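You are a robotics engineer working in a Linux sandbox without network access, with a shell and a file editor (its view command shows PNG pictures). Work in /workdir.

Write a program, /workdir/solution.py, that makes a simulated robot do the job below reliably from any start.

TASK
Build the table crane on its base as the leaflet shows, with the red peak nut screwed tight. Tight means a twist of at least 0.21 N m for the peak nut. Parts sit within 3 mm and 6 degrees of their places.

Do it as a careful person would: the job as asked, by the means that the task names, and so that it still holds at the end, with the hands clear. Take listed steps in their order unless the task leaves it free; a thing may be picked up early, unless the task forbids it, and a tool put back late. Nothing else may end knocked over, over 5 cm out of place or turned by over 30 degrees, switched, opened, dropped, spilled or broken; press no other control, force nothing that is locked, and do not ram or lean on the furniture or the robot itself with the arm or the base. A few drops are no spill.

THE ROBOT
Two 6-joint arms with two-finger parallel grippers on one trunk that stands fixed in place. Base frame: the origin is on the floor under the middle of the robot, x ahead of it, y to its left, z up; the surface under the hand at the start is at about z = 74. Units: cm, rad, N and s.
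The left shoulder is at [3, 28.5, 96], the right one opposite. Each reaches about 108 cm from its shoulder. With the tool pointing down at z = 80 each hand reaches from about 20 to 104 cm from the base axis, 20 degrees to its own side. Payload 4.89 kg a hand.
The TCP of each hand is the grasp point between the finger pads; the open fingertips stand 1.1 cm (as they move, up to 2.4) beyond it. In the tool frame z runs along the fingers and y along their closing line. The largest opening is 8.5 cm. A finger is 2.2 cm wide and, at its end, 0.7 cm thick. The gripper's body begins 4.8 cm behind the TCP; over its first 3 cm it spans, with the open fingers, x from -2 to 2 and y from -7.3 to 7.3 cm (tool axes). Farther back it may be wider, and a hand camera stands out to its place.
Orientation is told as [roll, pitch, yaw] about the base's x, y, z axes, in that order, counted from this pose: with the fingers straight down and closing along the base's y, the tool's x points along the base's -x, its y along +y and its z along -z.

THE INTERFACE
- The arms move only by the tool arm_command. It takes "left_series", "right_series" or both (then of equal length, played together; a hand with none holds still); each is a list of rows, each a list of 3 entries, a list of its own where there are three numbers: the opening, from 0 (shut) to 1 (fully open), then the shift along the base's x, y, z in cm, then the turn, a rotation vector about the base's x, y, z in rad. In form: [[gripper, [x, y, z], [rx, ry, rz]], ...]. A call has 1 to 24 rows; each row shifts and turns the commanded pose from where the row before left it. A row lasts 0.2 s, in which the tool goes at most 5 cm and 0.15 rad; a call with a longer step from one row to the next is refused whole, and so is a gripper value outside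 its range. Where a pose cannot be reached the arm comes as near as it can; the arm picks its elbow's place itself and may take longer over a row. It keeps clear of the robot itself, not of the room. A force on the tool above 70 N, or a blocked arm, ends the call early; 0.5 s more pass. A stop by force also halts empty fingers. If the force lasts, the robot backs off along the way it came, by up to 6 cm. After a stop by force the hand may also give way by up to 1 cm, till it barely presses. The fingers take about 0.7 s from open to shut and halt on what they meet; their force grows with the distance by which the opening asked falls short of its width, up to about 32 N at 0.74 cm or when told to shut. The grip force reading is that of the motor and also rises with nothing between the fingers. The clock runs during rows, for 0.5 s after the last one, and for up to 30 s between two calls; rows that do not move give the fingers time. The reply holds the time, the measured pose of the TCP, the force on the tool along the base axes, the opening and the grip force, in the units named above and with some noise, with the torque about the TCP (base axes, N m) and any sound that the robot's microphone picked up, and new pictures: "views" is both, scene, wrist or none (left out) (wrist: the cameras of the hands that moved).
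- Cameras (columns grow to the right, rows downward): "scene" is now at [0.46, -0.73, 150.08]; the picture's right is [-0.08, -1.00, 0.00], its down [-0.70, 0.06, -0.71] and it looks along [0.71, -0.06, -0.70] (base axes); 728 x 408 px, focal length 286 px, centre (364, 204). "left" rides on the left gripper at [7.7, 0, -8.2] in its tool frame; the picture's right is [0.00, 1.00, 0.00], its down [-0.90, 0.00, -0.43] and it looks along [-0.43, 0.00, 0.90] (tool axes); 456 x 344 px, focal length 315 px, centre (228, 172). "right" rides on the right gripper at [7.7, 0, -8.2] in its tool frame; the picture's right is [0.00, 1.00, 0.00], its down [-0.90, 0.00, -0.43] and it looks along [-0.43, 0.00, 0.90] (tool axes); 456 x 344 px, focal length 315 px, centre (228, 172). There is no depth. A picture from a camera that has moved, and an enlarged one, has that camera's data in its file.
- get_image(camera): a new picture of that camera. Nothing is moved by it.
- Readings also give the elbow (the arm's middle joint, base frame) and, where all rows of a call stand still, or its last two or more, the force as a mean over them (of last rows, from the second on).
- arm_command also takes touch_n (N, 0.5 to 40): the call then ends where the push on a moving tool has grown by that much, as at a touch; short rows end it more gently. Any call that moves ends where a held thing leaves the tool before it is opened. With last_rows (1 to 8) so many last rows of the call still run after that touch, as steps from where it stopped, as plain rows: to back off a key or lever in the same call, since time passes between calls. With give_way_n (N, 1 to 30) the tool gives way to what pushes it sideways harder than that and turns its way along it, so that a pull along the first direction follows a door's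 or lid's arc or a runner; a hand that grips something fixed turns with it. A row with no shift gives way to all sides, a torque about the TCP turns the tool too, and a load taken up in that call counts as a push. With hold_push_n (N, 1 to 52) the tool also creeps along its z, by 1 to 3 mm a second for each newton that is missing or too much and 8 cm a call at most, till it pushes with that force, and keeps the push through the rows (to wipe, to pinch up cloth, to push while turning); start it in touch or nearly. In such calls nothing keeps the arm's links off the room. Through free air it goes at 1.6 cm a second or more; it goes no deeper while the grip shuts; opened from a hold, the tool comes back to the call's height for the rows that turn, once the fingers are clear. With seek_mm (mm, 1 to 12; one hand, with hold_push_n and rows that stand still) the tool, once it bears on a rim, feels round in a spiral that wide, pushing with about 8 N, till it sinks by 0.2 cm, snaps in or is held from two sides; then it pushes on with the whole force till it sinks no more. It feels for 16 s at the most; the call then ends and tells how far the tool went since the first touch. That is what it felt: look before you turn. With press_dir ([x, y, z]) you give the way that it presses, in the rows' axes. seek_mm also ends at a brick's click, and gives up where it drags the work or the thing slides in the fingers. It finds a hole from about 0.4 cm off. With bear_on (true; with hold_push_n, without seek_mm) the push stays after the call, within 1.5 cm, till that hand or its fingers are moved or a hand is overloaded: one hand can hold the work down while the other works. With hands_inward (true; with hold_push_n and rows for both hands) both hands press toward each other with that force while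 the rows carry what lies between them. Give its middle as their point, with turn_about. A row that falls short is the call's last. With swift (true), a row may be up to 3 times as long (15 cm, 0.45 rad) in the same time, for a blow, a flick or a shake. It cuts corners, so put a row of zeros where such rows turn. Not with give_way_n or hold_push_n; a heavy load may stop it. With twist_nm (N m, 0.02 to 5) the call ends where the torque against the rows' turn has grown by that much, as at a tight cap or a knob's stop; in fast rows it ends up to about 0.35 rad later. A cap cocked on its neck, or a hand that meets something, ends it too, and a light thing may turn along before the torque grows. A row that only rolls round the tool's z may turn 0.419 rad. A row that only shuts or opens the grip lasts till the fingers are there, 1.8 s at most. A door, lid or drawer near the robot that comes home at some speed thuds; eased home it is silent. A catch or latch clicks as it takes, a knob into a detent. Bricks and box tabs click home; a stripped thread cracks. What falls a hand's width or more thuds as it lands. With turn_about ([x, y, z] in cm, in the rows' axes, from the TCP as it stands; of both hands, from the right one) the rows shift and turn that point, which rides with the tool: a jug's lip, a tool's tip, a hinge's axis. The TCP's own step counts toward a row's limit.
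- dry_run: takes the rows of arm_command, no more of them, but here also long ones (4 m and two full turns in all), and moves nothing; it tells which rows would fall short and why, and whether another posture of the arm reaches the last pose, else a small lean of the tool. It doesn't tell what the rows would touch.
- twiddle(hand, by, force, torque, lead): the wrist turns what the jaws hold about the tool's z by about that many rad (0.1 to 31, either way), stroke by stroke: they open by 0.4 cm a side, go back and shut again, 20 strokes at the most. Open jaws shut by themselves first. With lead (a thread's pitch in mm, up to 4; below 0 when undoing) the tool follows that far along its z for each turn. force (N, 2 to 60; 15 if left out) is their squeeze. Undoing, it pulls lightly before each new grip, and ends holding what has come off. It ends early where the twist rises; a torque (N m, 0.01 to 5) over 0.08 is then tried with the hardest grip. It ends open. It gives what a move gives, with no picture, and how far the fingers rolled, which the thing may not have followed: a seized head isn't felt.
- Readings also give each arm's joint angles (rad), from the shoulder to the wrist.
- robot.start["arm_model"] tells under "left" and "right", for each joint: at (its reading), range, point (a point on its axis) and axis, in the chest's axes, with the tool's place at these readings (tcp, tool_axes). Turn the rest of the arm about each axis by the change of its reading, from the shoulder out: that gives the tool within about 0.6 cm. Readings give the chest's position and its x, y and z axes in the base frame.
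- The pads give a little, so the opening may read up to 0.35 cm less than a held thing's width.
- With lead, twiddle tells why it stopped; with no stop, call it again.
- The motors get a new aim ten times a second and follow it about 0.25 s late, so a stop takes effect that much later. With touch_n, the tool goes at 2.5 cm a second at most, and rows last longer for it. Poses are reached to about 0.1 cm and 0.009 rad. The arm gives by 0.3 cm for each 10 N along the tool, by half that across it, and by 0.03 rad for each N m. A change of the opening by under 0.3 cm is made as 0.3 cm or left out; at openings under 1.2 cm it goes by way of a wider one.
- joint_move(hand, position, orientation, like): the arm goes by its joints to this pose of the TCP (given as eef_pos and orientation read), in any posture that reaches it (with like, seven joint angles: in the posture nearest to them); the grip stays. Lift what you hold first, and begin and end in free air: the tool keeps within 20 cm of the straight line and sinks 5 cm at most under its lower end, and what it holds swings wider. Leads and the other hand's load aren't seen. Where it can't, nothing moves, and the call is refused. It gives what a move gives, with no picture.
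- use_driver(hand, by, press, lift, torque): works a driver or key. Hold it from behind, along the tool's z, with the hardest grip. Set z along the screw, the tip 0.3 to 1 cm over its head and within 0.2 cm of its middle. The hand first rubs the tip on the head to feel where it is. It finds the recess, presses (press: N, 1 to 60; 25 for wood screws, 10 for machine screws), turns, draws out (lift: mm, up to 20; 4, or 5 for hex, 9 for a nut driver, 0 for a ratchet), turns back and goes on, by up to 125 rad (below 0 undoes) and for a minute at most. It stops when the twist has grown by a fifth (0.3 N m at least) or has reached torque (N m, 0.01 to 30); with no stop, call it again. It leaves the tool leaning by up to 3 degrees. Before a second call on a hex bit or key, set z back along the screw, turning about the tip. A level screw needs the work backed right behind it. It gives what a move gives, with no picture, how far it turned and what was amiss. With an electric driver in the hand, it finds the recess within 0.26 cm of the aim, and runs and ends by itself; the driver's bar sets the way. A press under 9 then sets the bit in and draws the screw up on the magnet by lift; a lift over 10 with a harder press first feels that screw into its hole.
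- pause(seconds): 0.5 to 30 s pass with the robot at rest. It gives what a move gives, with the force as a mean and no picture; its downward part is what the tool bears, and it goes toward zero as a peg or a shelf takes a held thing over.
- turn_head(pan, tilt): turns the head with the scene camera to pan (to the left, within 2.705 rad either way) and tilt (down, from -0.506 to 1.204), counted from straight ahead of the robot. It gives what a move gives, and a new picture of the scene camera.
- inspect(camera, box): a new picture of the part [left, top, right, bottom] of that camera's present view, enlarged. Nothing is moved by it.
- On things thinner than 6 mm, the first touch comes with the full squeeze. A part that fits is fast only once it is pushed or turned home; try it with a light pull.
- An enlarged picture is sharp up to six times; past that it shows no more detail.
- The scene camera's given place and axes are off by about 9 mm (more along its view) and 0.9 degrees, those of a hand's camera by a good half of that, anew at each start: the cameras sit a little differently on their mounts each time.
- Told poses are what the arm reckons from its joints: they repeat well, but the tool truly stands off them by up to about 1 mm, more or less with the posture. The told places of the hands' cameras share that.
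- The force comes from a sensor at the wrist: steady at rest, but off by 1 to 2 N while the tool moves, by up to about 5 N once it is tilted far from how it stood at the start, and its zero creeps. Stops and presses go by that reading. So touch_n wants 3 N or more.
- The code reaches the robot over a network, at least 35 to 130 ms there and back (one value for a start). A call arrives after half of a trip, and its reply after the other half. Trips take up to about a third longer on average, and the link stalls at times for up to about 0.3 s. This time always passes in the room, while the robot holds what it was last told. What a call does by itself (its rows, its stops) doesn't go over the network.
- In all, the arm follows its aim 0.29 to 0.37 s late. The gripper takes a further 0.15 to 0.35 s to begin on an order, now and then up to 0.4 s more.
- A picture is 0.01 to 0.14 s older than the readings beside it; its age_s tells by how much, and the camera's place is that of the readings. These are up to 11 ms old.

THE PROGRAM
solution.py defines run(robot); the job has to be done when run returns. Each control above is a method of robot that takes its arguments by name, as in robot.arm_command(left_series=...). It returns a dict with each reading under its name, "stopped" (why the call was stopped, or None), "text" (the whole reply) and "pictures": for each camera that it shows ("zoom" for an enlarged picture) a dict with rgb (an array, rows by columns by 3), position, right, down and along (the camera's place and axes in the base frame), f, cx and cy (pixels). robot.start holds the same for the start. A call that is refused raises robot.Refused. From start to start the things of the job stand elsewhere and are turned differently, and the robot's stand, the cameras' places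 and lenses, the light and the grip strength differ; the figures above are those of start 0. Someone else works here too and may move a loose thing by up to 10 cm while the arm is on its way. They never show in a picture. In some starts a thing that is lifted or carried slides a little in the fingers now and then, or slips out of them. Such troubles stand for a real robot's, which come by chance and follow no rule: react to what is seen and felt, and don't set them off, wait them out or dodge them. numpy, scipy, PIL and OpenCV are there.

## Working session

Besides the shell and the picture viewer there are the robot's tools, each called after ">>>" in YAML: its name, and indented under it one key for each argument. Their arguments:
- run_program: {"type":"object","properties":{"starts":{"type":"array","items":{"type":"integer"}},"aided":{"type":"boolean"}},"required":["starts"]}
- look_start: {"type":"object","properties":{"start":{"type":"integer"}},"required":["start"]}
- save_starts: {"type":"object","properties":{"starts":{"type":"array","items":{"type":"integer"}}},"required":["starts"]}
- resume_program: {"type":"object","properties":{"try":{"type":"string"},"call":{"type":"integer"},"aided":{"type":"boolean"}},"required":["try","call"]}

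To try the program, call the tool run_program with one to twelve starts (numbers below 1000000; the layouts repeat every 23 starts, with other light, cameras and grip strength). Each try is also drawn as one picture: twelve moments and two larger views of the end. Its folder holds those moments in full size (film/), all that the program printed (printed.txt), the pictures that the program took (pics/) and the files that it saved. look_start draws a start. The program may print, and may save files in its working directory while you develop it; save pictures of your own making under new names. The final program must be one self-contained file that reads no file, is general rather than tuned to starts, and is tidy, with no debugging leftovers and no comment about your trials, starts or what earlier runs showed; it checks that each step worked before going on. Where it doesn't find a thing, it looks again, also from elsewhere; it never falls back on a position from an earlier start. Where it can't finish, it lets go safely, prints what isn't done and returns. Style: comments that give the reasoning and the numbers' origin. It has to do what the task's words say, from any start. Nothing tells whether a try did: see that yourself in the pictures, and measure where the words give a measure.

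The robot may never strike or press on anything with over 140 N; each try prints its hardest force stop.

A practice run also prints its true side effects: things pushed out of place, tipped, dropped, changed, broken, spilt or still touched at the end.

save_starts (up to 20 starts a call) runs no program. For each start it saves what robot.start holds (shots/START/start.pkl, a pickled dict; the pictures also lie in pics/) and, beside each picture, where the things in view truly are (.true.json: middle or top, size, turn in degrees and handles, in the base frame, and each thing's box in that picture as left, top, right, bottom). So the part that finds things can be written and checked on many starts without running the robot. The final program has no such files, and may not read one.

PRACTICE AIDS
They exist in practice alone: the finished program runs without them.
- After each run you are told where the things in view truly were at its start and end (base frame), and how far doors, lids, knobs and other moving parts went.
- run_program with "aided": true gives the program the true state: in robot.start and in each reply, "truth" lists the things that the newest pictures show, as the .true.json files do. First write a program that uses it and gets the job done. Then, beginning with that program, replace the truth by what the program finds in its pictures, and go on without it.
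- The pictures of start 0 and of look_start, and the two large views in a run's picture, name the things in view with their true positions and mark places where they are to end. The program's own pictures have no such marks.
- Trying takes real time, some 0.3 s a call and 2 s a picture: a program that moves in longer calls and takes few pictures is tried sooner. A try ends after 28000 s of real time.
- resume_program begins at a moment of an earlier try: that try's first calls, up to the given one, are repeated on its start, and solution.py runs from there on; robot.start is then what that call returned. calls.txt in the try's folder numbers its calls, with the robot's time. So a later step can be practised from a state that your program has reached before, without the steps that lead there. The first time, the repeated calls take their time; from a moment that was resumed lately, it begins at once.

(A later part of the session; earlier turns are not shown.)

```bash
cd /workdir; cat src/i_watch.py
```

```text
# ------------------------------------------------------- moving and watching

# Tool poses for a survey by the left hand, as (x, y, z, inward tilt); the right hand's are their mirror images.
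# From 33 cm up each picture covers 55 x 40 cm of the table, and together they cover all that the hands reach.
SURVEY = [(64, 36, 34, 12 * DEG), (80, 36, 32, 0), (76, 6, 32, 0), (64, 6, 34, 12 * DEG)]


class Watcher:
    """Moves the hands, one at a time, and keeps the picture of the world up to date."""

    def __init__(self, world, hands):
        self.world, self.hands = world, hands
        self.active = hands[0]

    def go(self, hand, T, gap=None, lift=0.):
        """Moves a hand to T on a free way, which begins straight up by lift.  The other hand goes to its rest first."""
        for other in self.hands:
            if other is not hand and apart(other.tool, other.rest)[0] > 3:
                self.travel(other, other.rest)
        # A way holds for one gap only, so the fingers change it at rest: before the way if they have room there, else after it.
        if gap and min(self.world.hand_room(hand.arm, hand.tool[None], g, self.world.things)[0] for g in np.linspace(hand.gap, gap, 5)) > .5:
            hand.set_gap(gap)
        self.travel(hand, T, lift)
        if gap:
            hand.set_gap(gap)

    def travel(self, hand, T, lift=0.):
        world, things, load = self.world, self.world.others(hand.holds), hand.load
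        # A part that is taken off a pin or out of a hole has to come up all the way first.
        while hand.holds and 0 < lift < 6 and world.room(apply(shifted(hand.tool, lift * UP), load[:, :3])[None], load[:, 3], things)[0] < 0:
            lift += 1
        start = shifted(hand.tool, lift * UP) if hand.holds else backed(hand.tool, lift)
        legs = find_way(world, hand.arm, start, T, hand.gap, things, load)
        if legs is None:
            raise Trouble('the %s hand has no free way' % hand.side)
        self.active = hand
        # At full speed the lagging arm cuts corners by up to 1 cm, and the least knock would topple the tower.
        room = world.hand_room(hand.arm, np.concatenate(legs), hand.gap, world.crane[MAST + 1:], load, -99).min()
        note('way', len(legs), room, hand.gap)
        stopped = hand.follow([line(hand.tool, start)] * (lift > 0) + legs, np.interp(room, [1.5, 3], [2, 1]))
        if stopped or apart(hand.tool, T)[0] > 1:
            raise Trouble('the %s hand was held up on its way: %s' % (hand.side, stopped))

    def outlooks(self, hand, point, distance):
        """The free tool poses from which a hand's camera sees a point at a distance."""
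        world, arm = self.world, hand.arm
        leans = [(0, 0)] + list(itertools.product(np.array([15, 30, 45]) * DEG, np.arange(8) * 45 * DEG))
        leans = [(math.sin(t) * math.cos(a), math.sin(t) * math.sin(a), -math.cos(t)) for t, a in leans]
        z, rolls = np.repeat(leans, 13, 0), np.tile(np.linspace(-2.7, 2.7, 13), len(leans))
        tools = arm.tools(point - 10 * z, z, rolls)
        # A little above the picture's middle the fingers hide nothing.
        tools[:, :3, 3] = point - tools[:, :3, :3] @ apply(hand.mount, distance * unit([[0, -.08, 1]]))[0]
        tools = tools[(arm.spare(tools) > 1) & (tools[:, 2, 3] > world.table + LOOSE_HEIGHT + 4)]
        return tools[world.hand_room(arm, tools, FULL_GAP, world.things) > 2] if len(tools) else tools

    def look_at(self, hand, point, distance, *stances):
        """Views of a point from a distance.  Each stance is a wrist roll and an outward tilt; the hand comes as near to it as it can."""
        tools, views = self.outlooks(hand, point, distance), []
        for roll, tilt in stances if len(tools) else ():
            wanted = math.sin(tilt) * unit((point - hand.arm.root) * [1, 1, 0]) - math.cos(tilt) * UP
            wanted = hand.arm.tools(point[None], wanted[None], np.array([roll]))[0]
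            self.go(hand, min(tools, key=lambda T: apart(T, wanted)[1]), FULL_GAP)
            views.append(hand.look())
        return views

    def look_along(self, hand, point, axis):
        """A close view of a point within about 45 degrees of a level axis, with as small a turn of the hand as will do."""
        tools = self.outlooks(hand, point, 20)
        if not len(tools):
            return []
        self.go(hand, max(tools, key=lambda T: min(abs(unit((T @ hand.mount)[:3, 3] - point) @ axis), .7) - .15 * apart(T, hand.tool)[1]), FULL_GAP)
        return [hand.look()]

    def backdrop(self, hand):
        """A tool pose near the present one, from which the least is seen behind the held part."""
        world, things = self.world, self.world.others(hand.holds)
        tools = shifted(hand.tool, grid((0, -8, 8), (0, -8, 8), (4, 9)))
        risks = world.risk(hand.holds.shape, np.vstack([hand.tool[:3, 3], tools[:, :3, 3]]))
        tools = tools[(hand.arm.spare(tools) > LEAST_SPARE) & (risks[1:] < risks[0] + 1)
                      & (world.hand_room(hand.arm, tools, hand.gap, things, hand.load) > WAY_ROOM)]
        # The line of sight past the part, which widens as the part's outline does.
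        far = np.arange(1.3, 4, .1)
        behind = CAMERA + np.outer(far, apply(inverse(hand.grip), hand.holds.shape.middle[None])[0] - CAMERA)
        return max(tools, key=lambda T: world.room(apply(T, behind)[None], 1.5 * far, things, -99)[0] - .1 * apart(T, hand.tool)[0],
                   default=shifted(hand.tool, LIFT * UP))

    def survey(self, hand, yaw=0.):
        """Views of a hand's half of the table."""
        views = []
        for x, y, z, tilt in SURVEY:
            at = [x, y if hand.side == 'left' else -y, self.world.table + z]
            T = pose(at, turn([0, tilt, 0]) @ turn(yaw * UP) @ FINGERS_DOWN)
            if self.world.hand_room(hand.arm, T[None], FULL_GAP, self.world.things)[0] > 2:
                self.go(hand, T, FULL_GAP)
                views.append(hand.look())
        return views

    def vantage(self, hand, T, gap, thing, point, heights):
        """A tool pose near T, raised by one of the heights, from which a thing's edges round a point show well."""
        world = self.world
        shifts = grid((-6, -3, 0, 3, 6), (-6, -3, 0, 3, 6), heights)
        shifts = shifts[np.argsort(np.linalg.norm(shifts - heights[0] * UP, axis=1), kind='stable')]
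        tools = shifted(T, shifts)
        tools = tools[hand.arm.spare(tools) > LEAST_SPARE]
        if len(tools):
            tools = tools[world.hand_room(hand.arm, tools, gap, world.others(hand.holds), hand.load) > .8]
        best, most = shifted(T, min(heights[0], LIFT) * UP), -1
        for rank, tool in enumerate(tools[:25]):
            held = [Thing(hand.holds.shape, tool @ inverse(hand.grip))] if hand.holds else []
            marks = Marks(Sight(View(hand, tool, gap), world.others(thing, hand.holds) + held), thing.shape, thing.pose)
            hidden = held and world.blocks_view(tool[None], world.others(hand.holds))[0]
            # Edges count by their length and nearness to the point, and have to run both ways in the picture.
            weights = marks.lengths / (1 + (np.linalg.norm(apply(thing.pose, marks.points) - point, axis=1) / 5) ** 4)
            merit = min(np.linalg.eigvalsh(marks.normals.T * weights @ marks.normals)[0] / 90, 1) - .015 * rank - .5 * bool(hidden)
            if merit > most:
                best, most = tool, merit
            if most > .985 - .015 * rank:
                break
        return best

    def sights(self, views, *apart_from):
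        return [Sight(view, self.world.others(*apart_from)) for view in views]

    def nearer_first(self, point):
        """The hands in the order in which they are asked to look at a point.  Changing hands takes time."""
        return sorted(self.hands, key=lambda hand: length(hand.arm.root - point) - 25 * (hand is self.active))

    def get_bearings(self, yaw):
        """Surveys the table with the hands turned by yaw, calibrates the cameras on the base and finds the parts."""
        world = self.world
        world.things = []
        views = [view for hand in self.hands for view in self.survey(hand, yaw)]
        self.place_leaflet(views)
        for view in views[::-1]:
            self.locate('base', [view], GOOD + .1)
        if not world.all('base'):
            raise Trouble('the base is nowhere to be seen')
        base = world.all('base')[0]
        seen_at = {hand: self.calibrate(hand, base, views) for hand in self.hands[::-1]}
        one, other = seen_at.values()
        if apart(one, other)[0] > .45:
            raise Changed('the hands see the base at different places')
        # Each arm's told poses are off by about 1 mm; the mean of the two is taken as true.
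        base.pose = pose((one + other)[:3, 3] / 2, one[:3, :3])
        world.table = base.pose[2, 3]
        for hand in self.hands:
            hand.offset = base.pose[:3, 3] - seen_at[hand][:3, 3]
            hand.tool = shifted(hand.tool, hand.offset)
        for view in views:
            view.tool = shifted(view.tool, view.hand.offset)
        # Only the stripe tells the front from the back, and a single view may have had it hidden.
        sights = self.sights(views, base)
        base.pose = max((base.pose, base.pose @ spin(math.pi)), key=lambda T: judge(base.shape, T, sights)[0])
        world.begin(base)
        self.place_leaflet(views)
        for name in self.missing() + ['stand']:
            self.locate(name, views, GOOD + .1)
        world.insets = table_inset(self.sights(views), world.table)
        # Parts are set down at least 9 cm from the table's edge.
        inner = (world.insets > 9) & (np.abs(CELLS - [70, 0]) < [21, 45]).all(2)
        world.spots = CELLS[::4, ::4][inner[::4, ::4]]

    def place_leaflet(self, views):
        world = self.world
        T = find_leaflet([Sight(view, []) for view in views], world.table)
        if T is not None:
            world.things = world.others(*world.all('leaflet')) + [Thing(world.kit['leaflet'], T)]

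    def calibrate(self, hand, base, views):
        """Finds how a camera truly sits on its hand, from new views of the base.  Gives the base's pose as this hand sees it."""
        told, start, sights, poses = hand.mount, upright(base.pose), [], []
        near = np.linalg.norm(CELLS - base.middle[:2], axis=2) < 9

        def rating(T, sight):
            return max(judge(base.shape, P, [sight])[0] for P in (T, T @ spin(math.pi)))

        # Rolled and tilted views tell the camera's shift from its turn, and both from the table's height.
        for distance, *stance in ((30, 0, 0), (24, 1.5, 0), (24, 0, .6), (24, -1.5, 0), (34, .8, .3), (34, -.8, .3)):
            for view in self.look_at(hand, base.middle, distance, stance) if len(sights) < 4 else ():
                views.append(view)
                sight = Sight(view, [])
                T = max(search(base.shape, [sight], start[2, 3], near), key=first, default=(0, start))[1]
                T = min(T, T @ spin(math.pi), key=lambda T: apart(T, start)[1])
                # The distance is still in doubt, and from a wrong one the fit takes the plate's top edge for its foot.
                ray = unit(T[:3, 3] - view.camera[:3, 3])
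                T = max((fit(base.shape, shifted(T, d * ray), [sight], [1, 1, 1, .02, .02, .1]) for d in (0, -1.2, 1.2)),
                        key=lambda T: rating(T, sight))
                if rating(T, sight) > GOOD + .15:
                    sights.append(sight)
                    poses.append(T)

        def adopt(y):
            hand.mount = told @ pose(y[:3], turn(y[3:6]))
            return nudged(start, np.r_[y[6:9], 0, 0, y[9]], start[:3, 3])

        def misses(y):
            T = adopt(y)
            return np.concatenate([m.misses(T) for m in marks])

        if len(sights) >= 3:
            # The mount is told to within about 0.5 cm and 0.5 degrees.
            x, doubt = np.zeros(10), np.array([.7, .7, .7, .015, .015, .015, 2, 2, 1, .1])
            # First each view's edges are matched by its own fit, then by the one that all share.
            for blurs in ((20, 4, 1), (.6,), (.6,), (.6,)):
                marks = [Marks(sight, base.shape, T).match(.12) for sight, T in zip(sights, poses)]
                for blur in blurs:
                    for m in marks:
                        m.blur = blur
                    x = settle(misses, np.concatenate([m.weights for m in marks]) * blur ** 2, x, doubt)
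                poses = [adopt(x)] * len(sights)
            note('calibrated', hand.side, x, [rating(poses[0], sight) for sight in sights])
            if all(rating(poses[0], sight) > GOOD + .1 for sight in sights):
                return poses[0]
        hand.mount = told
        raise Trouble("the %s hand's views of the base do not agree" % hand.side)

    def refit(self, thing, views):
        """Brings a loose thing's pose up to date.  Gives whether the views show it there, or None if they don't show enough."""
        shape, sights = thing.shape, self.sights(views, thing)
        if judge(shape, thing.pose, sights)[1] < .3:
            return None
        doubt, found = LAID if thing.resting else LEANING / 8, []
        # A fair score may still come from a pose that is 0.5 cm off, so short of a high one the search is widened.
        for reaches, by_colour in (((), False), ((1, .7, .5), False), ((1.5, 1, .5), True)):
            T = fit(shape, fit(shape, thing.pose, sights, doubt, reaches, by_colour=by_colour), sights, doubt, (.3, .15, .1))
            found.append((judge(shape, T, sights, not thing.resting)[0] - .03 * len(found), T))
            note('refit', shape.name, found[-1][0], apart(T, thing.pose))
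            if found[-1][0] > SURE:
                break
        score, T = max(found, key=first)
        if score > GOOD + .05:
            self.world.shift(thing, T)
        return score > GOOD + .05

    def check_built(self, part, sights, turns=(0,)):
        """Brings the pose of a part of the crane up to date.  Gives whether the views show it there, or None if they leave it open."""
        world, name = self.world, part.shape.name
        level = world.foreseen(pose(world.table * UP))[world.crane.index(part)].pose[2, 3]
        # A seated part's height is known, and only the jib may hang a little askew.
        start = part.pose if name in ('jib', 'nut') else upright(part.pose, level)
        tilt = {'base': .002, 'jib': .02}.get(name, .006)
        doubt, found = [.5, .5, .1 if name == 'nut' else .03, tilt, tilt, .1], []
        # A narrow search may lock on a neighbouring edge; a wide one has to do clearly better to count.
        for angle, reaches in itertools.product(turns, ((.3, .15, .1), (1, .6, .3, .15, .1))):
            T = fit(part.shape, start @ spin(angle), sights, doubt, reaches)
            score, seen = judge(part.shape, T, sights, True)
            found.append((score - .04 * bool(found), score, seen, T))
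        _, score, seen, T = max(found, key=first)
        note('built', name, score, seen, *delta(part.pose, T))
        if score < GOOD or seen < .2:
            return False if score < ABSENT and seen > .4 else None
        # Only base and jib are long enough to tell the poses of what is on them.
        if name in ('base', 'jib'):
            world.shift(part, T)
        part.pose = T
        return True

    def audit(self):
        """Looks at the crane; in doubt, from more sides.  A part that isn't in its place, and all after it, no longer count as built."""
        world, base, views = self.world, self.world.crane[0], []
        top = world.crane[:JIB + 1][-1]
        for stances in (((.5, .25), (-.5, .25)), ((1.8, .1), (-1.8, .1))):
            point = np.r_[base.middle[:2], top.middle[2]]
            views += self.look_at(self.nearer_first(point)[0], point, 30, *stances)
            if not self.check_built(base, self.sights(views, base)):
                self.find_base()
            # The lower slabs are hidden under the upper ones.  The tower's joints let the jib turn by 4 degrees.
            there = {part: number < min(3, len(world.crane) - 2)
                     or self.check_built(part, self.sights(views, part), (0, -.06, .06) if number == JIB else (0,))
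                     for number, part in enumerate(world.crane[1:], 1)}
            for step, part in list(zip(world.steps, world.crane[1:]))[::-1]:
                if there[part]:
                    there[world.crane[step.on]] = True
            if there.get(top, True) and False not in there.values():
                return
        for step, part in zip(world.steps, world.crane[1:]):
            if there.get(world.crane[step.on]) is False:
                there[part] = False
        gone = [part for part in world.crane if there.get(part) is False]
        if gone:
            world.crane, world.things = world.crane[:world.crane.index(gone[0])], world.others(*gone)
            raise Changed('the %s is no longer in its place' % gone[0].shape.name)

    def find_base(self):
        """Looks for the base round where it was; it stands loose, so it may have been moved with all that is on it."""
        world, base = self.world, self.world.crane[0]
        views = self.look_at(self.nearer_first(base.middle)[0], base.middle, 42, (0, 0), (1.3, 0), (-1.3, 0))
        if self.check_built(base, self.sights(views, base)):
            return
        start, near = base.pose, np.linalg.norm(CELLS - base.middle[:2], axis=2) < 18
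        found = []
        for _, T in search(base.shape, self.sights(views, *world.crane), world.table, near):
            for P in (T, T @ spin(math.pi)):
                world.shift(base, upright(P, world.table))
                found.append((judge(base.shape, base.pose, self.sights(views, base), True)[0], base.pose))
        score, T = max(found, key=first, default=(0, None))
        world.shift(base, T if score > GOOD else start)
        if not self.check_built(base, self.sights(views, base)):
            raise Stuck('the base is nowhere to be seen')

    def strike_missing(self, views, *apart_from):
        """Forgets the loose things that the views should show and don't.  Gives whether there were any."""
        world, gone = self.world, []
        for thing in world.loose():
            if thing not in apart_from and any(view.frames(thing.middle) for view in views):
                score, seen = judge(thing.shape, thing.pose, self.sights(views, thing))
                if seen > .7 and score < GOOD and not self.refit(thing, views):
                    note('gone', thing.shape.name, thing.middle, score, seen)
                    gone.append(thing)
        world.things = world.others(*gone)
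        return bool(gone)

    def missing(self):
        return [name for name in self.world.kit if name != 'stand' and len(self.world.all(name)) < COUNTS[name]]

    def open_table(self, shape, sights):
        """The cells in front of the leaflet where a part may show.  It may overhang the edge, but the floor could pass for a grey one."""
        world = self.world
        area = table_inset(sights, world.table) > (-2.5 if shape.colour in ('orange', 'red', 'yellow', 'blue') else .5)
        for leaflet in world.all('leaflet'):
            area &= np.abs(apply(inverse(leaflet.pose), at_height(CELLS, world.table)) - [20, 0, 0])[..., :2].max(2) > 20
        return area

    def locate(self, name, views, least):
        """Adds the parts of a kind that the views show, with at least that score, lying as they usually do."""
        world, shape = self.world, self.world.kit[name]
        while len(world.all(name)) < COUNTS[name]:
            sights, best = self.sights(views), (least, None)
            for score, T in search(shape, sights, world.table, self.open_table(shape, sights)):
                if world.part_room(Thing(shape, T), world.things) > -.45:
                    best = max(best, (score, T), key=first)
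                if best[0] > max(least, SURE):
                    break
            if best[1] is None:
                break
            # The table's height isn't known until the base has been measured.
            world.things.append(world.lay(shape, best[1]) if world.crane else Thing(shape, best[1]))
            note('found', name, best[0], world.things[-1].middle, lean(best[1]) / DEG, world.things[-1].resting)

    def floors(self):
        """Heights on the crane at which a fallen part may have come to rest, each with its cells."""
        for part in self.world.crane[1:JIB + 1]:
            covered = any(length((other.middle - part.middle)[:2]) < 1 and other.shape is part.shape and other.middle[2] > part.middle[2]
                          for other in self.world.crane)
            if not covered:
                top = max(part.shape.prisms, key=lambda prism: prism[3] * prism[4])
                yield part.pose[2, 3] + top[2] + top[5], np.linalg.norm(CELLS[..., None, :] - part.balls[0][0, ::3, :2], axis=3).min(2) < 2

    def unlikely(self, shape, T):
        """What speaks against a loose part at T: it reaches into something, or nothing holds it up."""
        world, thing = self.world, self.world.lay(shape, T)
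        # Holes and sockets aren't modelled, so a part in or over its place may seem to reach into the crane.
        at_place = world.step and world.step.name == shape.name and length((T - world.place)[:2, 3]) < 1.5
        room = world.part_room(thing, world.things)
        sunk = max(world.table - thing.bottom - .25, -room - .35 - at_place, 0)
        return min(.4 * sunk, .4) + (0 if thing.resting else .02 + min(.2 * max(room - .5, 0), .2))

    def guesses(self, shape, views, point):
        """Scores and poses for a missing part at the patches of its colour, those near a point first."""
        world, sights = self.world, self.sights(views)
        unlikely = functools.partial(self.unlikely, shape)
        spots = [(spot, floor) for floor, cells in [(world.table, self.open_table(shape, sights))] + list(self.floors())
                 for spot in itertools.islice(patches(shape, sights, floor, cells), 4)]
        for spot, floor in sorted(spots, key=lambda pair: length(pair[0] - point[:2]))[:5]:
            yield search_tumbled(shape, sights, spot, floor, unlikely)
        # It may also have fallen into its place, or part of the way.
        if world.step and world.step.name == shape.name and length(point[:2] - world.place[:2, 3]) < 8:
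            for height in np.arange(0, world.step.depth, .7):
                T = fit(shape, shifted(world.place, height * UP), sights, LEANING / 3)
                score, seen = judge(shape, T, sights, True)
                yield score * min(seen, 1) - .1 * (shape.name == 'slab'), T

    def track_down(self, shape, views, point, doubts):
        """Looks for a part that may lie any way.  Unless the views leave no doubt, the hand goes for a closer look.

        doubts: the scores and things for which even that wasn't clear.  Gives whether the part was found.
        """
        world, best = self.world, (ABSENT, None)
        for score, T in self.guesses(shape, views, point):
            if score > best[0] and all(length(t.middle - Thing(shape, T).middle) > 2 for _, t in doubts if t.shape is shape):
                best = (score, T)
            if best[0] > SURE:
                break
        score, T = best
        if T is None:
            return False
        thing = world.lay(shape, T)
        note('guess', shape.name, score, thing.middle, lean(T) / DEG, thing.resting)
        if score < SURE or not thing.resting:
            world.things.append(thing)
            near = self.look_at(self.nearer_first(thing.middle)[0], thing.middle, 18 + shape.radius, (0, .3), (2, .2), (-2, .2))
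            # What it fell on may have been pushed.
            self.strike_missing(near, thing)
            world.things.remove(thing)
            sights, unlikely = self.sights(near or views), functools.partial(self.unlikely, shape)
            T = fit(shape, T, sights, LEANING)
            score, T = max((judge(shape, T, sights, True)[0] - .05 - unlikely(T), T),
                           search_tumbled(shape, sights, thing.middle[:2], thing.middle[2] - 1.2, unlikely), key=first)
            thing = world.lay(shape, T)
            views += near
        note('tracked', shape.name, score, thing.middle, lean(T) / DEG, thing.resting)
        if score > GOOD + .1:
            world.things.append(thing)
        else:
            doubts.append((score, thing))
        return score > GOOD + .1

    def look_round(self, point):
        """Looks what has changed round a point; while parts are missing, from more sides and all over the table."""
        world, views, doubts, hands = self.world, [], [], self.nearer_first(point)
        under = np.r_[point[:2], world.table + 1]

        def rounds():
            place = world.place[:3, 3] if world.step else world.crane[JIB].middle
            over_place = point[2] > place[2] > world.table + 5 and length(point - place) < 12
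            yield (self.look_at(hands[0], place, 24, (.8, .2), (-.8, .2)) if over_place else []) \
                + self.look_at(hands[0], under, 36, (0, 0), (1.6, 0))
            yield self.look_at(hands[0], under, 40, (-1.6, 0), (0, .5))
            for hand in hands:
                yield self.survey(hand)
            for hand in hands[::-1]:
                yield self.look_at(hand, world.crane[0].middle, 30, (-1.6, 0), (1.6, 0), (2.7, 0)) + self.look_at(hand, place, 24, (0, .3))

        for more in rounds():
            views += more
            self.strike_missing(views)
            for name in self.missing():
                while name in self.missing() and self.track_down(world.kit[name], views, point, doubts):
                    pass
                # A lost jib may lean on the tower and stand as high, so the hand doesn't come down to smaller parts yet.
                if name == 'jib' and name in self.missing():
                    break
            if not self.missing():
                return
        for score, thing in sorted(doubts, key=first, reverse=True):
            if score > ABSENT and thing.shape.name in self.missing():
                thing.vague = True
                world.things.append(thing)
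```

```bash
cd /workdir; cat src/h_search.py; cat src/e_hand.py
```

```text
# ---------------------------------------------------------------- searching

# How far a fit may shift and turn a part: along x, y and z, then about them.
RESTING = np.array([1, 1, .05, .02, .02, .3])        # on a known floor
LAID = np.array([1, 1, .03, .006, .006, .3])         # in a known rest on the table
LEANING = np.array([1, 1, 1, .3, .3, .3])
IN_HAND = np.array([.3, .1, .3, .02, .15, .02])      # held; in the tool's axes
SLID = np.array([.005, .1, .3, .005, .003, .005])    # held, and only slid down the pads
ASIDE = np.array([.02, .1, .05, .005, .003, .005])   # held, and taken a little off its middle
GOOD = .5      # a true pose scores 0.6 to 0.95
SURE = .78     # a wrong one doesn't score as much as this
ABSENT = .36   # an empty place scores less than this
# The table as far as the arms reach, in cells of 0.5 cm.
CELLS = np.dstack(np.meshgrid(np.arange(35, 125, .5), np.arange(-80, 80, .5), indexing='ij'))


@functools.lru_cache(None)
def leanings(shape):
    """A part's rests, and poses like them for directions 25 degrees apart that may point down."""
    k = np.arange(66) + .5
    z, angle = 1 - k / 33, k * math.pi * (3 - math.sqrt(5))
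    poses = list(shape.rests)
    for down in np.c_[np.sqrt(1 - z ** 2) * np.cos(angle), np.sqrt(1 - z ** 2) * np.sin(angle), z]:
        # Symmetry makes many of them one, and nothing stands on end that is as long as the jib.
        known = -(np.array(poses)[:, None] @ shape.alike)[..., 2, :3]
        if (known @ down).max() < math.cos(15 * DEG) and ((shape.corners - shape.middle) @ down).max() < 6:
            poses.append(shape.lowered(down))
    return np.array(poses)


def at_height(cells, z):
    return np.dstack([cells, np.full(cells.shape[:2], z)])


def stencils(shape, outlines, size, band):
    """For each colour of a part: where a picture should show it, and a band round that where it shouldn't."""
    colours = list(dict.fromkeys(['any'] + [colour for _, colour in shape.pieces]))
    label = np.zeros(size[::-1], np.uint8)
    for (_, colour), pixels in zip(shape.pieces, outlines):
        fill(label, pixels, colours.index(colour) + 1)
    for number, colour in enumerate(colours[1:], 2):
        inside = label == number
        near = cv2.dilate(inside.view(np.uint8), np.ones((2 * band + 1,) * 2, np.uint8)) > 0
        yield colour, inside, near & ~inside & (label != 1)


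def judge(shape, T, sights, expected=False, held=False):
    """How well the views bear out a part at T (0 to 1), and how many whole views of it that rests on.

    Its edges have to show, and its colour has to stand out from what is round it.  A part that is expected there,
    in the hand or on the crane, often has its like behind it, so it only has to show its colour.
    """
    sums, edges, seen = {}, np.zeros(2), 0.
    for sight in sights:
        view = sight.view
        marks = Marks(sight, shape, T).match(.1)
        if marks.shown < .1:
            continue
        seen += marks.shown
        edges += marks.lengths @ (marks.strength * ramp(np.abs(marks.offsets), 2, 1)), marks.lengths.sum()
        outlines = [view.project(apply(T, corners))[0] for corners, _ in shape.pieces]
        depth = view.project(apply(T, shape.middle[None]))[1][0]
        band = max(2, round(.35 * view.f / max(depth, 5)))
        low, high = np.clip([np.vstack(outlines).min(0) - band, np.vstack(outlines).max(0) + band + 2], 0, view.size).astype(int)
        pixels = np.dstack(np.meshgrid(np.arange(low[0], high[0]), np.arange(low[1], high[1])))
        for colour, *areas in stencils(shape, [o - low for o in outlines], high - low, band):
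            likeness, shown = sight.evidence(colour, pixels, depth - .5)
            if expected:
                likeness = sample(view.colours['held stone' if held and colour == 'stone' else colour], pixels) * areas[0]
                shown = sample(sight.front, pixels) > depth - .5
            sums[colour] = sums.get(colour, 0) + np.array([[likeness[a & shown].sum(), (a & shown).sum()] for a in areas])
    contrasts = [np.subtract(*(s[:, 0] / (s[:, 1] + 1))) for s in sums.values() if s[0, 1] > 15]
    if not contrasts:
        return 0., 0.
    return math.sqrt(max(np.mean(contrasts), 0) * edges[0] / (edges[1] + 1)), seen


def slid_poses(shape, T, sight, depth, count=5):
    """Poses to which a held part may have slid from T, by up to that depth: of all that the pads allow, those with most edges in place."""
    view, axes = sight.view, sight.view.tool[:3, :3]
    du, dv = (cv2.Sobel(view.image, -1, k, 1 - k, scale=1 / 8) for k in (1, 0))
    # For 8 directions: where an edge runs across that direction, widened to half a step of the sweep.
    maps = [ramp(np.linalg.norm(math.cos(a) * du + math.sin(a) * dv, axis=2), .02, .07) for a in np.arange(8) * math.pi / 8]
    maps = np.vstack([cv2.GaussianBlur(cv2.dilate(m, np.ones((3, 3))), (0, 0), 1.5) for m in maps])
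    shifts = grid(np.arange(-1, 1.01, .1), (0,), np.arange(-.8, depth + .01, .1))
    pivot, found = apply(view.tool, [[0, 0, 1.5]])[0], []
    for angle in np.arange(-42, 43, 3) * DEG:
        turned = nudged(T, np.array([0, 0, 0, 0, angle, 0]), pivot, axes)
        marks = Marks(sight, shape, turned)
        if len(marks.points):
            pixels = np.clip(view.project(apply(turned, marks.points) + (shifts @ axes.T)[:, None])[0], 0, view.size - 1)
            pixels[..., 1] += np.round(np.arctan2(*marks.normals.T[::-1]) * 8 / math.pi) % 8 * view.size[1]
            scores = sample(maps, pixels) @ marks.lengths / marks.lengths.sum()
            found.append((scores.max(), shifted(turned, axes @ shifts[scores.argmax()])))
    return [T for _, T in sorted(found, key=first)[-count:]]


def find_in_hand(shape, T, sights, depth):
    """The score and pose of a held part that was at T and may have slid by that depth, from views with one tool pose.

    They leave its distance in doubt by 0.15 cm, which is worse than the grip was known.  So the part is taken to have
    stayed, or to have slid straight down, unless another pose scores clearly better.  Nothing makes it rise.
    """
    axes = sights[0].view.tool[:3, :3]
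    level = unit(np.cross(axes[:, 1], UP))
    plumb = np.c_[level, axes[:, 1], np.cross(level, axes[:, 1])]

    def moved(P):
        return Thing(shape, P).middle - Thing(shape, T).middle

    found = [(.025 * down, fit(shape, shifted(T, -down * UP), sights, SLID, (.2, .12, .08), plumb)) for down in (0, .3, .6, .9)]
    for down in (0, .3, .6):
        P = fit(shape, shifted(T, -down * UP), sights, ASIDE, (.2, .12, .08), plumb)
        found.append((.05 * abs(moved(P)[2]) + 4 * (moved(P) @ level) ** 2, P))
    for start in [T] + slid_poses(shape, T, sights[0], depth):
        P = fit(shape, start, sights, IN_HAND, (.25, .15, .08), axes)
        found.append((.07 + .03 * apart(P, T)[0] + .15 * apart(P, T)[1], P))
    scores = [judge(shape, P, sights, True, True)[0] for _, P in found]
    k = np.argmax([score - handicap - .3 * max(moved(P)[2] - .1, 0) for score, (handicap, P) in zip(scores, found)])
    return scores[k], found[k][1]


def find_leaning(shape, T, sights):
    """The best score and pose for a part that leans on the rim of its seat at T."""
    starts = [shifted(T @ pose(R=turn(angle * axis)), .3 * UP) for angle in (-.4, -.2, .2, .4) for axis in np.eye(3)[:2]]
    poses = [fit(shape, start, sights, LEANING / 3) for start in starts]
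    return max(((judge(shape, P, sights, True)[0], P) for P in poses), key=first)


class Gauge:
    """Tells how far the crane's top has given way at the next place since a first view.

    Pressed beside the tower's axis, the deck and all on it tip as one on the edge of the last mast.
    """

    def __init__(self, world, view):
        self.world, self.parts = world, world.crane[JIB - 1:]
        self.top, self.point = joined(self.parts, world.place[:3, 3]), world.place[:3, 3]
        arm = (self.point - self.parts[0].pose[:3, 3]) * [1, 1, 0]
        self.outward, self.lever = unit(arm), length(arm) - 2.2
        self.start = np.eye(4)
        self.clarity, self.start = self.find(self.sight(view), 0, [.1, .1, .05, .01, .01, .02])

    def sight(self, view):
        return Sight(view, self.world.others(*self.parts))

    def find(self, sight, angle, doubt):
        """The share of the top's edges that are in place, and its pose, fitted from a start that is tipped by an angle."""
        T = turned_about(self.start, self.parts[0].pose[:3, 3] + 2.2 * self.outward, turn(angle * np.cross(UP, self.outward)))
        found = []
        for reaches in ((.2, .12, .08), (.4, .2, .12, .08))[:1 + (angle == 0)]:
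            P = fit(self.top, T, [sight], doubt, reaches)
            marks = Marks(sight, self.top, P).match(.1)
            found.append((marks.lengths @ (marks.strength * ramp(np.abs(marks.offsets), 1.5, .5)) / (marks.lengths.sum() + 1), P))
        return max(found, key=first)

    def read(self, view):
        """The shift of the place, or None if the top isn't found again."""
        sight = self.sight(view)
        # A fit draws the edges in from 0.1 cm.  The nut's peak is 8 cm from the pivot.
        angles = np.arange(13) * .09 / max(self.lever, 8)
        clarity, T = max((self.find(sight, angle, [.1, .1, .02, .004, .004, .02]) for angle in angles), key=first)
        note('gauge', self.clarity, clarity, (apply(T, [self.point]) - apply(self.start, [self.point]))[0] @ np.c_[self.outward, np.cross(UP, self.outward), UP])
        return (apply(T, [self.point]) - apply(self.start, [self.point]))[0] if clarity > .65 * self.clarity else None


def joined(parts, middle):
    """Several things as one shape in the base frame, with all that a fit needs."""
    whole = Shape('top', 1, 'any')
    for part in parts:
        T, edges = part.pose, part.shape.edges
        whole.edges.append(np.c_[apply(T, edges[:, :3]), (edges[:, 3:12].reshape(-1, 3) @ T[:3, :3].T).reshape(-1, 9), edges[:, 12:]])
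        whole.hulls += [(planes @ inverse(T), apply(T, corners), colour) for planes, corners, colour in part.shape.hulls]
    whole.edges, whole.middle = np.vstack(whole.edges), middle
    return whole


def vote(sights, colour, z):
    """For each cell at height z: its mean likeness to a colour over the views that show it."""
    total, count = 0, 0
    for sight in sights:
        likeness, shown = sight.evidence(colour, *sight.view.project(at_height(CELLS, z)))
        total, count = total + likeness * shown, count + shown
    return (total / np.maximum(count, 1)).astype(np.float32)


def table_inset(sights, z):
    """For each cell, how far it lies inside the outline of the table's green; negative outside."""
    green = cv2.erode((vote(sights, 'table', z) > .6).view(np.uint8), np.ones((5, 5), np.uint8))
    top = np.zeros_like(green)
    if green.any():
        cv2.fillConvexPoly(top, cv2.convexHull(cv2.findNonZero(green)), 1)
    # Along with the specks, the erosion took 1 cm off the outline.
    return 1 + .5 * (cv2.distanceTransform(top, cv2.DIST_L2, 5) - cv2.distanceTransform(1 - top, cv2.DIST_L2, 5))


def patches(shape, sights, floor, area):
    """Middles of the patches of a part's colour that no known thing explains, the strongest first."""
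    width = min(.25 * shape.radius, 1.5)
    votes = vote(sights, shape.colour, floor + 1.2) * area
    # Taking off a wider mean leaves little of a patch that is far larger than the part.
    votes = cv2.GaussianBlur(votes, (0, 0), width / .5) - cv2.GaussianBlur(votes, (0, 0), (width + shape.radius) / .5)
    while votes.max() > .27:
        peak = CELLS[np.unravel_index(votes.argmax(), votes.shape)]
        near = np.linalg.norm(CELLS - peak, axis=2) < shape.radius
        # The mean of the joined cells is nearer to the part's middle than the peak is.
        labels = cv2.connectedComponents(((votes > .4 * votes.max()) & near).view(np.uint8))[1]
        joined = labels == labels.flat[votes.argmax()]
        yield CELLS[joined].mean(0)
        votes[joined | (np.linalg.norm(CELLS - peak, axis=2) < 3 * width)] = 0


def rough_poses(shape, sights, spot, floor, rests, count):
    """Tries a part at every yaw and place round a spot, against views redrawn as seen from above.  Gives the best poses."""
    scale, z = np.clip(22 / shape.radius, 3, 8), floor + 1.2
    span = 2 * math.pi / shape.turns if len(rests) == 1 and lean(rests[0]) < .1 else 2 * math.pi
    yaws = np.linspace(0, span, math.ceil(span / min(.7 / shape.radius, .2)), endpoint=False)
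    poses = lying(shape, np.array(rests)[:, None], yaws, np.r_[spot, floor]).reshape(-1, 4, 4)
    play = int(max(.6 * shape.radius, 1.5) * scale)
    scores = np.zeros((len(poses), 2 * play + 1, 2 * play + 1), np.float32)
    for sight in sights:
        eye, most = sight.view.camera[:3, 3], 1.5 * shape.radius + 3
        outlines = []
        for corners, _ in shape.pieces:
            rays = apply(poses, corners) - eye
            outlines.append(scale * np.clip(eye[:2] + rays[..., :2] * (z - eye[2]) / np.minimum(rays[..., 2:], -1) - spot, -most, most))
        half = int(max(np.abs(o).max() for o in outlines)) + 4
        steps = np.arange(-half - play, half + play + 1) / scale
        pixels, depth = sight.view.project(at_height(spot + np.dstack(np.meshgrid(steps, steps)), z))
        windows = {}
        for k in range(len(poses)):
            for colour, inside, band in stencils(shape, [o[k] + half for o in outlines], (2 * half + 1,) * 2, 3):
                if colour not in windows:
                    likeness, shown = sight.evidence(colour, pixels, depth)
                    windows[colour] = (likeness - .5) * shown
                weights = inside / (inside.sum() + 20) - band / (band.sum() + 20)
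                scores[k] += cv2.matchTemplate(windows[colour], weights.astype(np.float32), cv2.TM_CCORR)
    best = scores.max((1, 2)).reshape(len(rests), -1)
    peaks = np.flatnonzero((best >= np.roll(best, 1, 1)) & (best >= np.roll(best, -1, 1)) & (best > max(.7 * best.max(), 0)))
    found = []
    for k in peaks[np.argsort(-best.flat[peaks])]:
        row, column = np.unravel_index(scores[k].argmax(), scores[k].shape)
        T = shifted(poses[k], np.array([column - play, row - play, 0]) / scale)
        if len(found) < count and all(apart(shape.likest(T, other), other)[1] > .25 for other in found):
            found.append(T)
    return found


def best_sights(sights, point, count=3):
    """The views that show a point freely, steeply and from near."""
    merits = []
    for sight in sights:
        pixels, depth = sight.view.project(point + grid((-2, 0, 2), (-2, 0, 2), (0,))[None])
        steep = unit(sight.view.camera[:3, 3] - point)[2]
        shown = (sample(sight.front, pixels, cv2.INTER_NEAREST) > depth - 1).mean()
        merits.append(shown ** 2 * steep / math.sqrt(depth.mean()) * (steep > .45) * (shown > .3) * (depth.min() > 9))
    return [sights[i] for i in np.argsort(merits)[::-1][:count] if merits[i] > 0]


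def merit(shape, T, sights):
    """The score of a pose; less where under half of the part is in view."""
    score, seen = judge(shape, T, sights)
    return score * min(seen / .5, 1)


def search(shape, sights, floor, area):
    """For each patch of a part's colour within an area: the score and best pose for the part lying there as it usually does."""
    for spot in itertools.islice(patches(shape, sights, floor, area), 10):
        chosen = best_sights(sights, np.r_[spot, floor + 1.2])
        poses = [fit(shape, T, chosen, RESTING) for T in rough_poses(shape, chosen, spot, floor, shape.rests[:1], 4)] if chosen else []
        if poses:
            yield max(((merit(shape, T, chosen), T) for T in poses), key=first)


def search_tumbled(shape, sights, spot, floor, unlikely):
    """The score and best pose for a part that may lie any way at a spot.  unlikely(T) is taken off each pose's score."""
    chosen = best_sights(sights, np.r_[spot, floor + 1.2], 4)
    if not chosen:
        return 0, None

    def refined(T):
        T = fit(shape, T, chosen, LEANING, (.4, .25, .15, .1))
        return merit(shape, T, chosen) - unlikely(T), T

    # The rough poses may be 15 degrees off.  The outline of the colour draws them in from farther than the edges would.
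    reaches = np.array([1, .7, .5, .3]) * min(.3 * shape.radius + .4, 2.5)
    starts = [fit(shape, T, chosen, LEANING, reaches, by_colour=True) for T in rough_poses(shape, chosen, spot, floor, leanings(shape), 8)]
    score, T = max(map(refined, starts + rough_poses(shape, chosen, spot, floor, shape.rests, 3)), key=first, default=(0, None))
    if T is None:
        return 0, None
    return max([(score, T)] + [refined(T @ other) for other in shape.lookalikes[1:]], key=first)


def find_leaflet(sights, z):
    """The pose of the leaflet's foot, or None: the nearest straight edge of white that is far longer than any grey part."""
    paper = (vote(sights, 'paper', z) > .5).view(np.uint8)
    starts = CELLS[1:][paper[1:] > paper[:-1]]
    lines = []
    for angle in np.arange(-30, 31) * DEG:
        depth = starts @ [math.cos(angle), math.sin(angle)]
        lines += [starts[np.abs(depth - d) < .6] for d in np.unique((2 * depth).round()) / 2]
    lines = [points for points in lines if len(np.unique(points[:, 1])) > 44]
    if not lines:
        return None
    nearest = min(points[:, 0].mean() for points in lines)
    points = max((points for points in lines if points[:, 0].mean() < nearest + 1.5), key=len)
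    slope, offset = np.polyfit(points[:, 1], points[:, 0], 1)
    y = np.percentile(points[:, 1], [5, 95]).mean()
    return pose([offset + slope * y - .25, y, z], turn(-math.atan(slope) * UP) @ turn([0, 16 * DEG, 0]))


# ------------------------------------------------------------------- a hand

ROW_CM, ROW_RAD = 4.6, .138    # a little under what a row may do
EMPTY = .4                     # fingers that read less than this hold nothing


def line(A, B):
    """Poses from A to B, finely spaced, along a straight line and about one axis."""
    distance, angle = apart(A, B)
    t = np.linspace(0, 1, int(max(distance / .5, angle / .015)) + 2)[:, None]
    R = turn(t * turn_vector(B[:3, :3] @ A[:3, :3].T)) @ A[:3, :3]
    return pose(A[:3, 3] * (1 - t) + B[:3, 3] * t, R)


def row_poses(leg, slow=1.):
    """Picks the rows' ends from finely spaced poses.  The first and last row are short: the arm lags and would cut corners."""
    turns = np.linalg.norm(turn_vector(leg[1:, :3, :3] @ np.swapaxes(leg[:-1, :3, :3], 1, 2)), axis=1)
    shifts = np.linalg.norm(np.diff(leg[:, :3, 3], axis=0), axis=1)
    clock = np.r_[0, np.cumsum(np.maximum(shifts / ROW_CM, turns / ROW_RAD) * slow + 1e-9)]
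    if clock[-1] < .35:
        return leg[-1:]
    shares = np.r_[.35, np.ones(max(0, math.ceil(clock[-1] - .7))), .35]
    poses = []
    for at in np.interp(np.cumsum(shares) / shares.sum() * clock[-1], clock, np.arange(len(leg))):
        i = min(int(at), len(leg) - 2)
        A, B, t = leg[i], leg[i + 1], at - i
        poses.append(pose(A[:3, 3] * (1 - t) + B[:3, 3] * t, turn(t * turn_vector(B[:3, :3] @ A[:3, :3].T)) @ A[:3, :3]))
    return np.array(poses)


class Hand:
    def __init__(self, robot, side):
        self.robot, self.side = robot, side
        self.arm = Arm(robot.start, side)
        # Where it waits: beside its shoulder, high up, out of the other arm's way.
        self.rest = self.arm.tools(np.array([[42, 48 if side == 'left' else -48, 108.]]), -UP[None], np.zeros(1))[0]
        self.opening = 1.
        self.holds = None    # the part in the fingers
        self.grip = None     # the tool's pose in that part's frame
        self.width = 0.      # the part's width between the pads
        self.origin = None   # the tool pose at which the part was taken
        self.offset = np.zeros(3)    # from its told position to the true one
        self.read(robot.start)
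        picture = robot.start['pictures'][side]
        # Pixel centres lie half a pixel off the told coordinates.
        self.lens = picture['f'], np.array([picture['cx'], picture['cy']]) - .5, np.array(picture['rgb'].shape[1::-1])
        axes = Rotation.from_matrix(np.array([picture[k] for k in ('right', 'down', 'along')]).T).as_matrix()
        self.mount = inverse(self.tool) @ pose(picture['position'], axes)
        self.white = np.full(3, 150, np.float32)    # what the table's green last made of white

    def look(self):
        rgb = self.robot.get_image(camera=self.side)['pictures'][self.side]['rgb']
        return View(self, self.tool, self.gap).expose(rgb)

    def read(self, reply):
        R = Rotation.from_euler('xyz', reply[self.side + '_orientation']).as_matrix()
        self.tool = pose(reply[self.side + '_eef_pos'] + self.offset, R @ FINGERS_DOWN)
        self.gap = reply[self.side + '_finger_gap']
        if self.holds:
            self.holds.pose = self.tool @ inverse(self.grip)
        return reply

    def rows(self, rows, **options):
        """Runs rows of (shift, turn); tells why they were stopped, if they were."""
        series = [[self.opening, [float(x) for x in shift], [float(x) for x in angle]] for shift, angle in rows]
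        reply = self.read(self.robot.arm_command(**{self.side + '_series': series}, **options))
        reply['stopped'] and note('stop', reply['stopped'][16:], reply[self.side + '_wrist_force'])
        if self.holds and (self.gap < EMPTY or 'left the tool' in (reply['stopped'] or '')):
            thing, self.holds = self.holds, None
            raise Dropped(thing)
        return reply['stopped']

    def follow(self, legs, slow=1., **options):
        """Moves along the legs.  A row of rest at the end lets the arm settle on its aim."""
        poses = np.concatenate([row_poses(leg, slow) for leg in legs] + [legs[-1][-1:]])
        before = np.concatenate([legs[0][:1], poses[:-1]])
        rows = list(zip(poses[:, :3, 3] - before[:, :3, 3],
                        turn_vector(poses[:, :3, :3] @ np.swapaxes(before[:, :3, :3], 1, 2))))
        for part in np.array_split(np.arange(len(rows)), math.ceil(len(rows) / 24)):
            stopped = self.rows([rows[i] for i in part], **options)
            if stopped:
                return stopped
        return None

    def straight(self, T, slow=1., **options):
        return self.follow([line(self.tool, T)], slow, **options)

    @property
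    def load(self):
        return carried(self.holds.shape, self.grip) if self.holds else None

    @property
    def caught(self):
        """Whether the part has slipped off the faces that were gripped, and the fingers have caught a thinner end of it."""
        return self.gap < self.width - .3

    def set_gap(self, gap):
        """Sets the fingers and waits for them.  A gap of 0 grips with full force."""
        opening = min(gap / FULL_GAP, 1.)
        if opening != self.opening:
            self.opening = opening
            self.rows([(np.zeros(3), np.zeros(3))])
```

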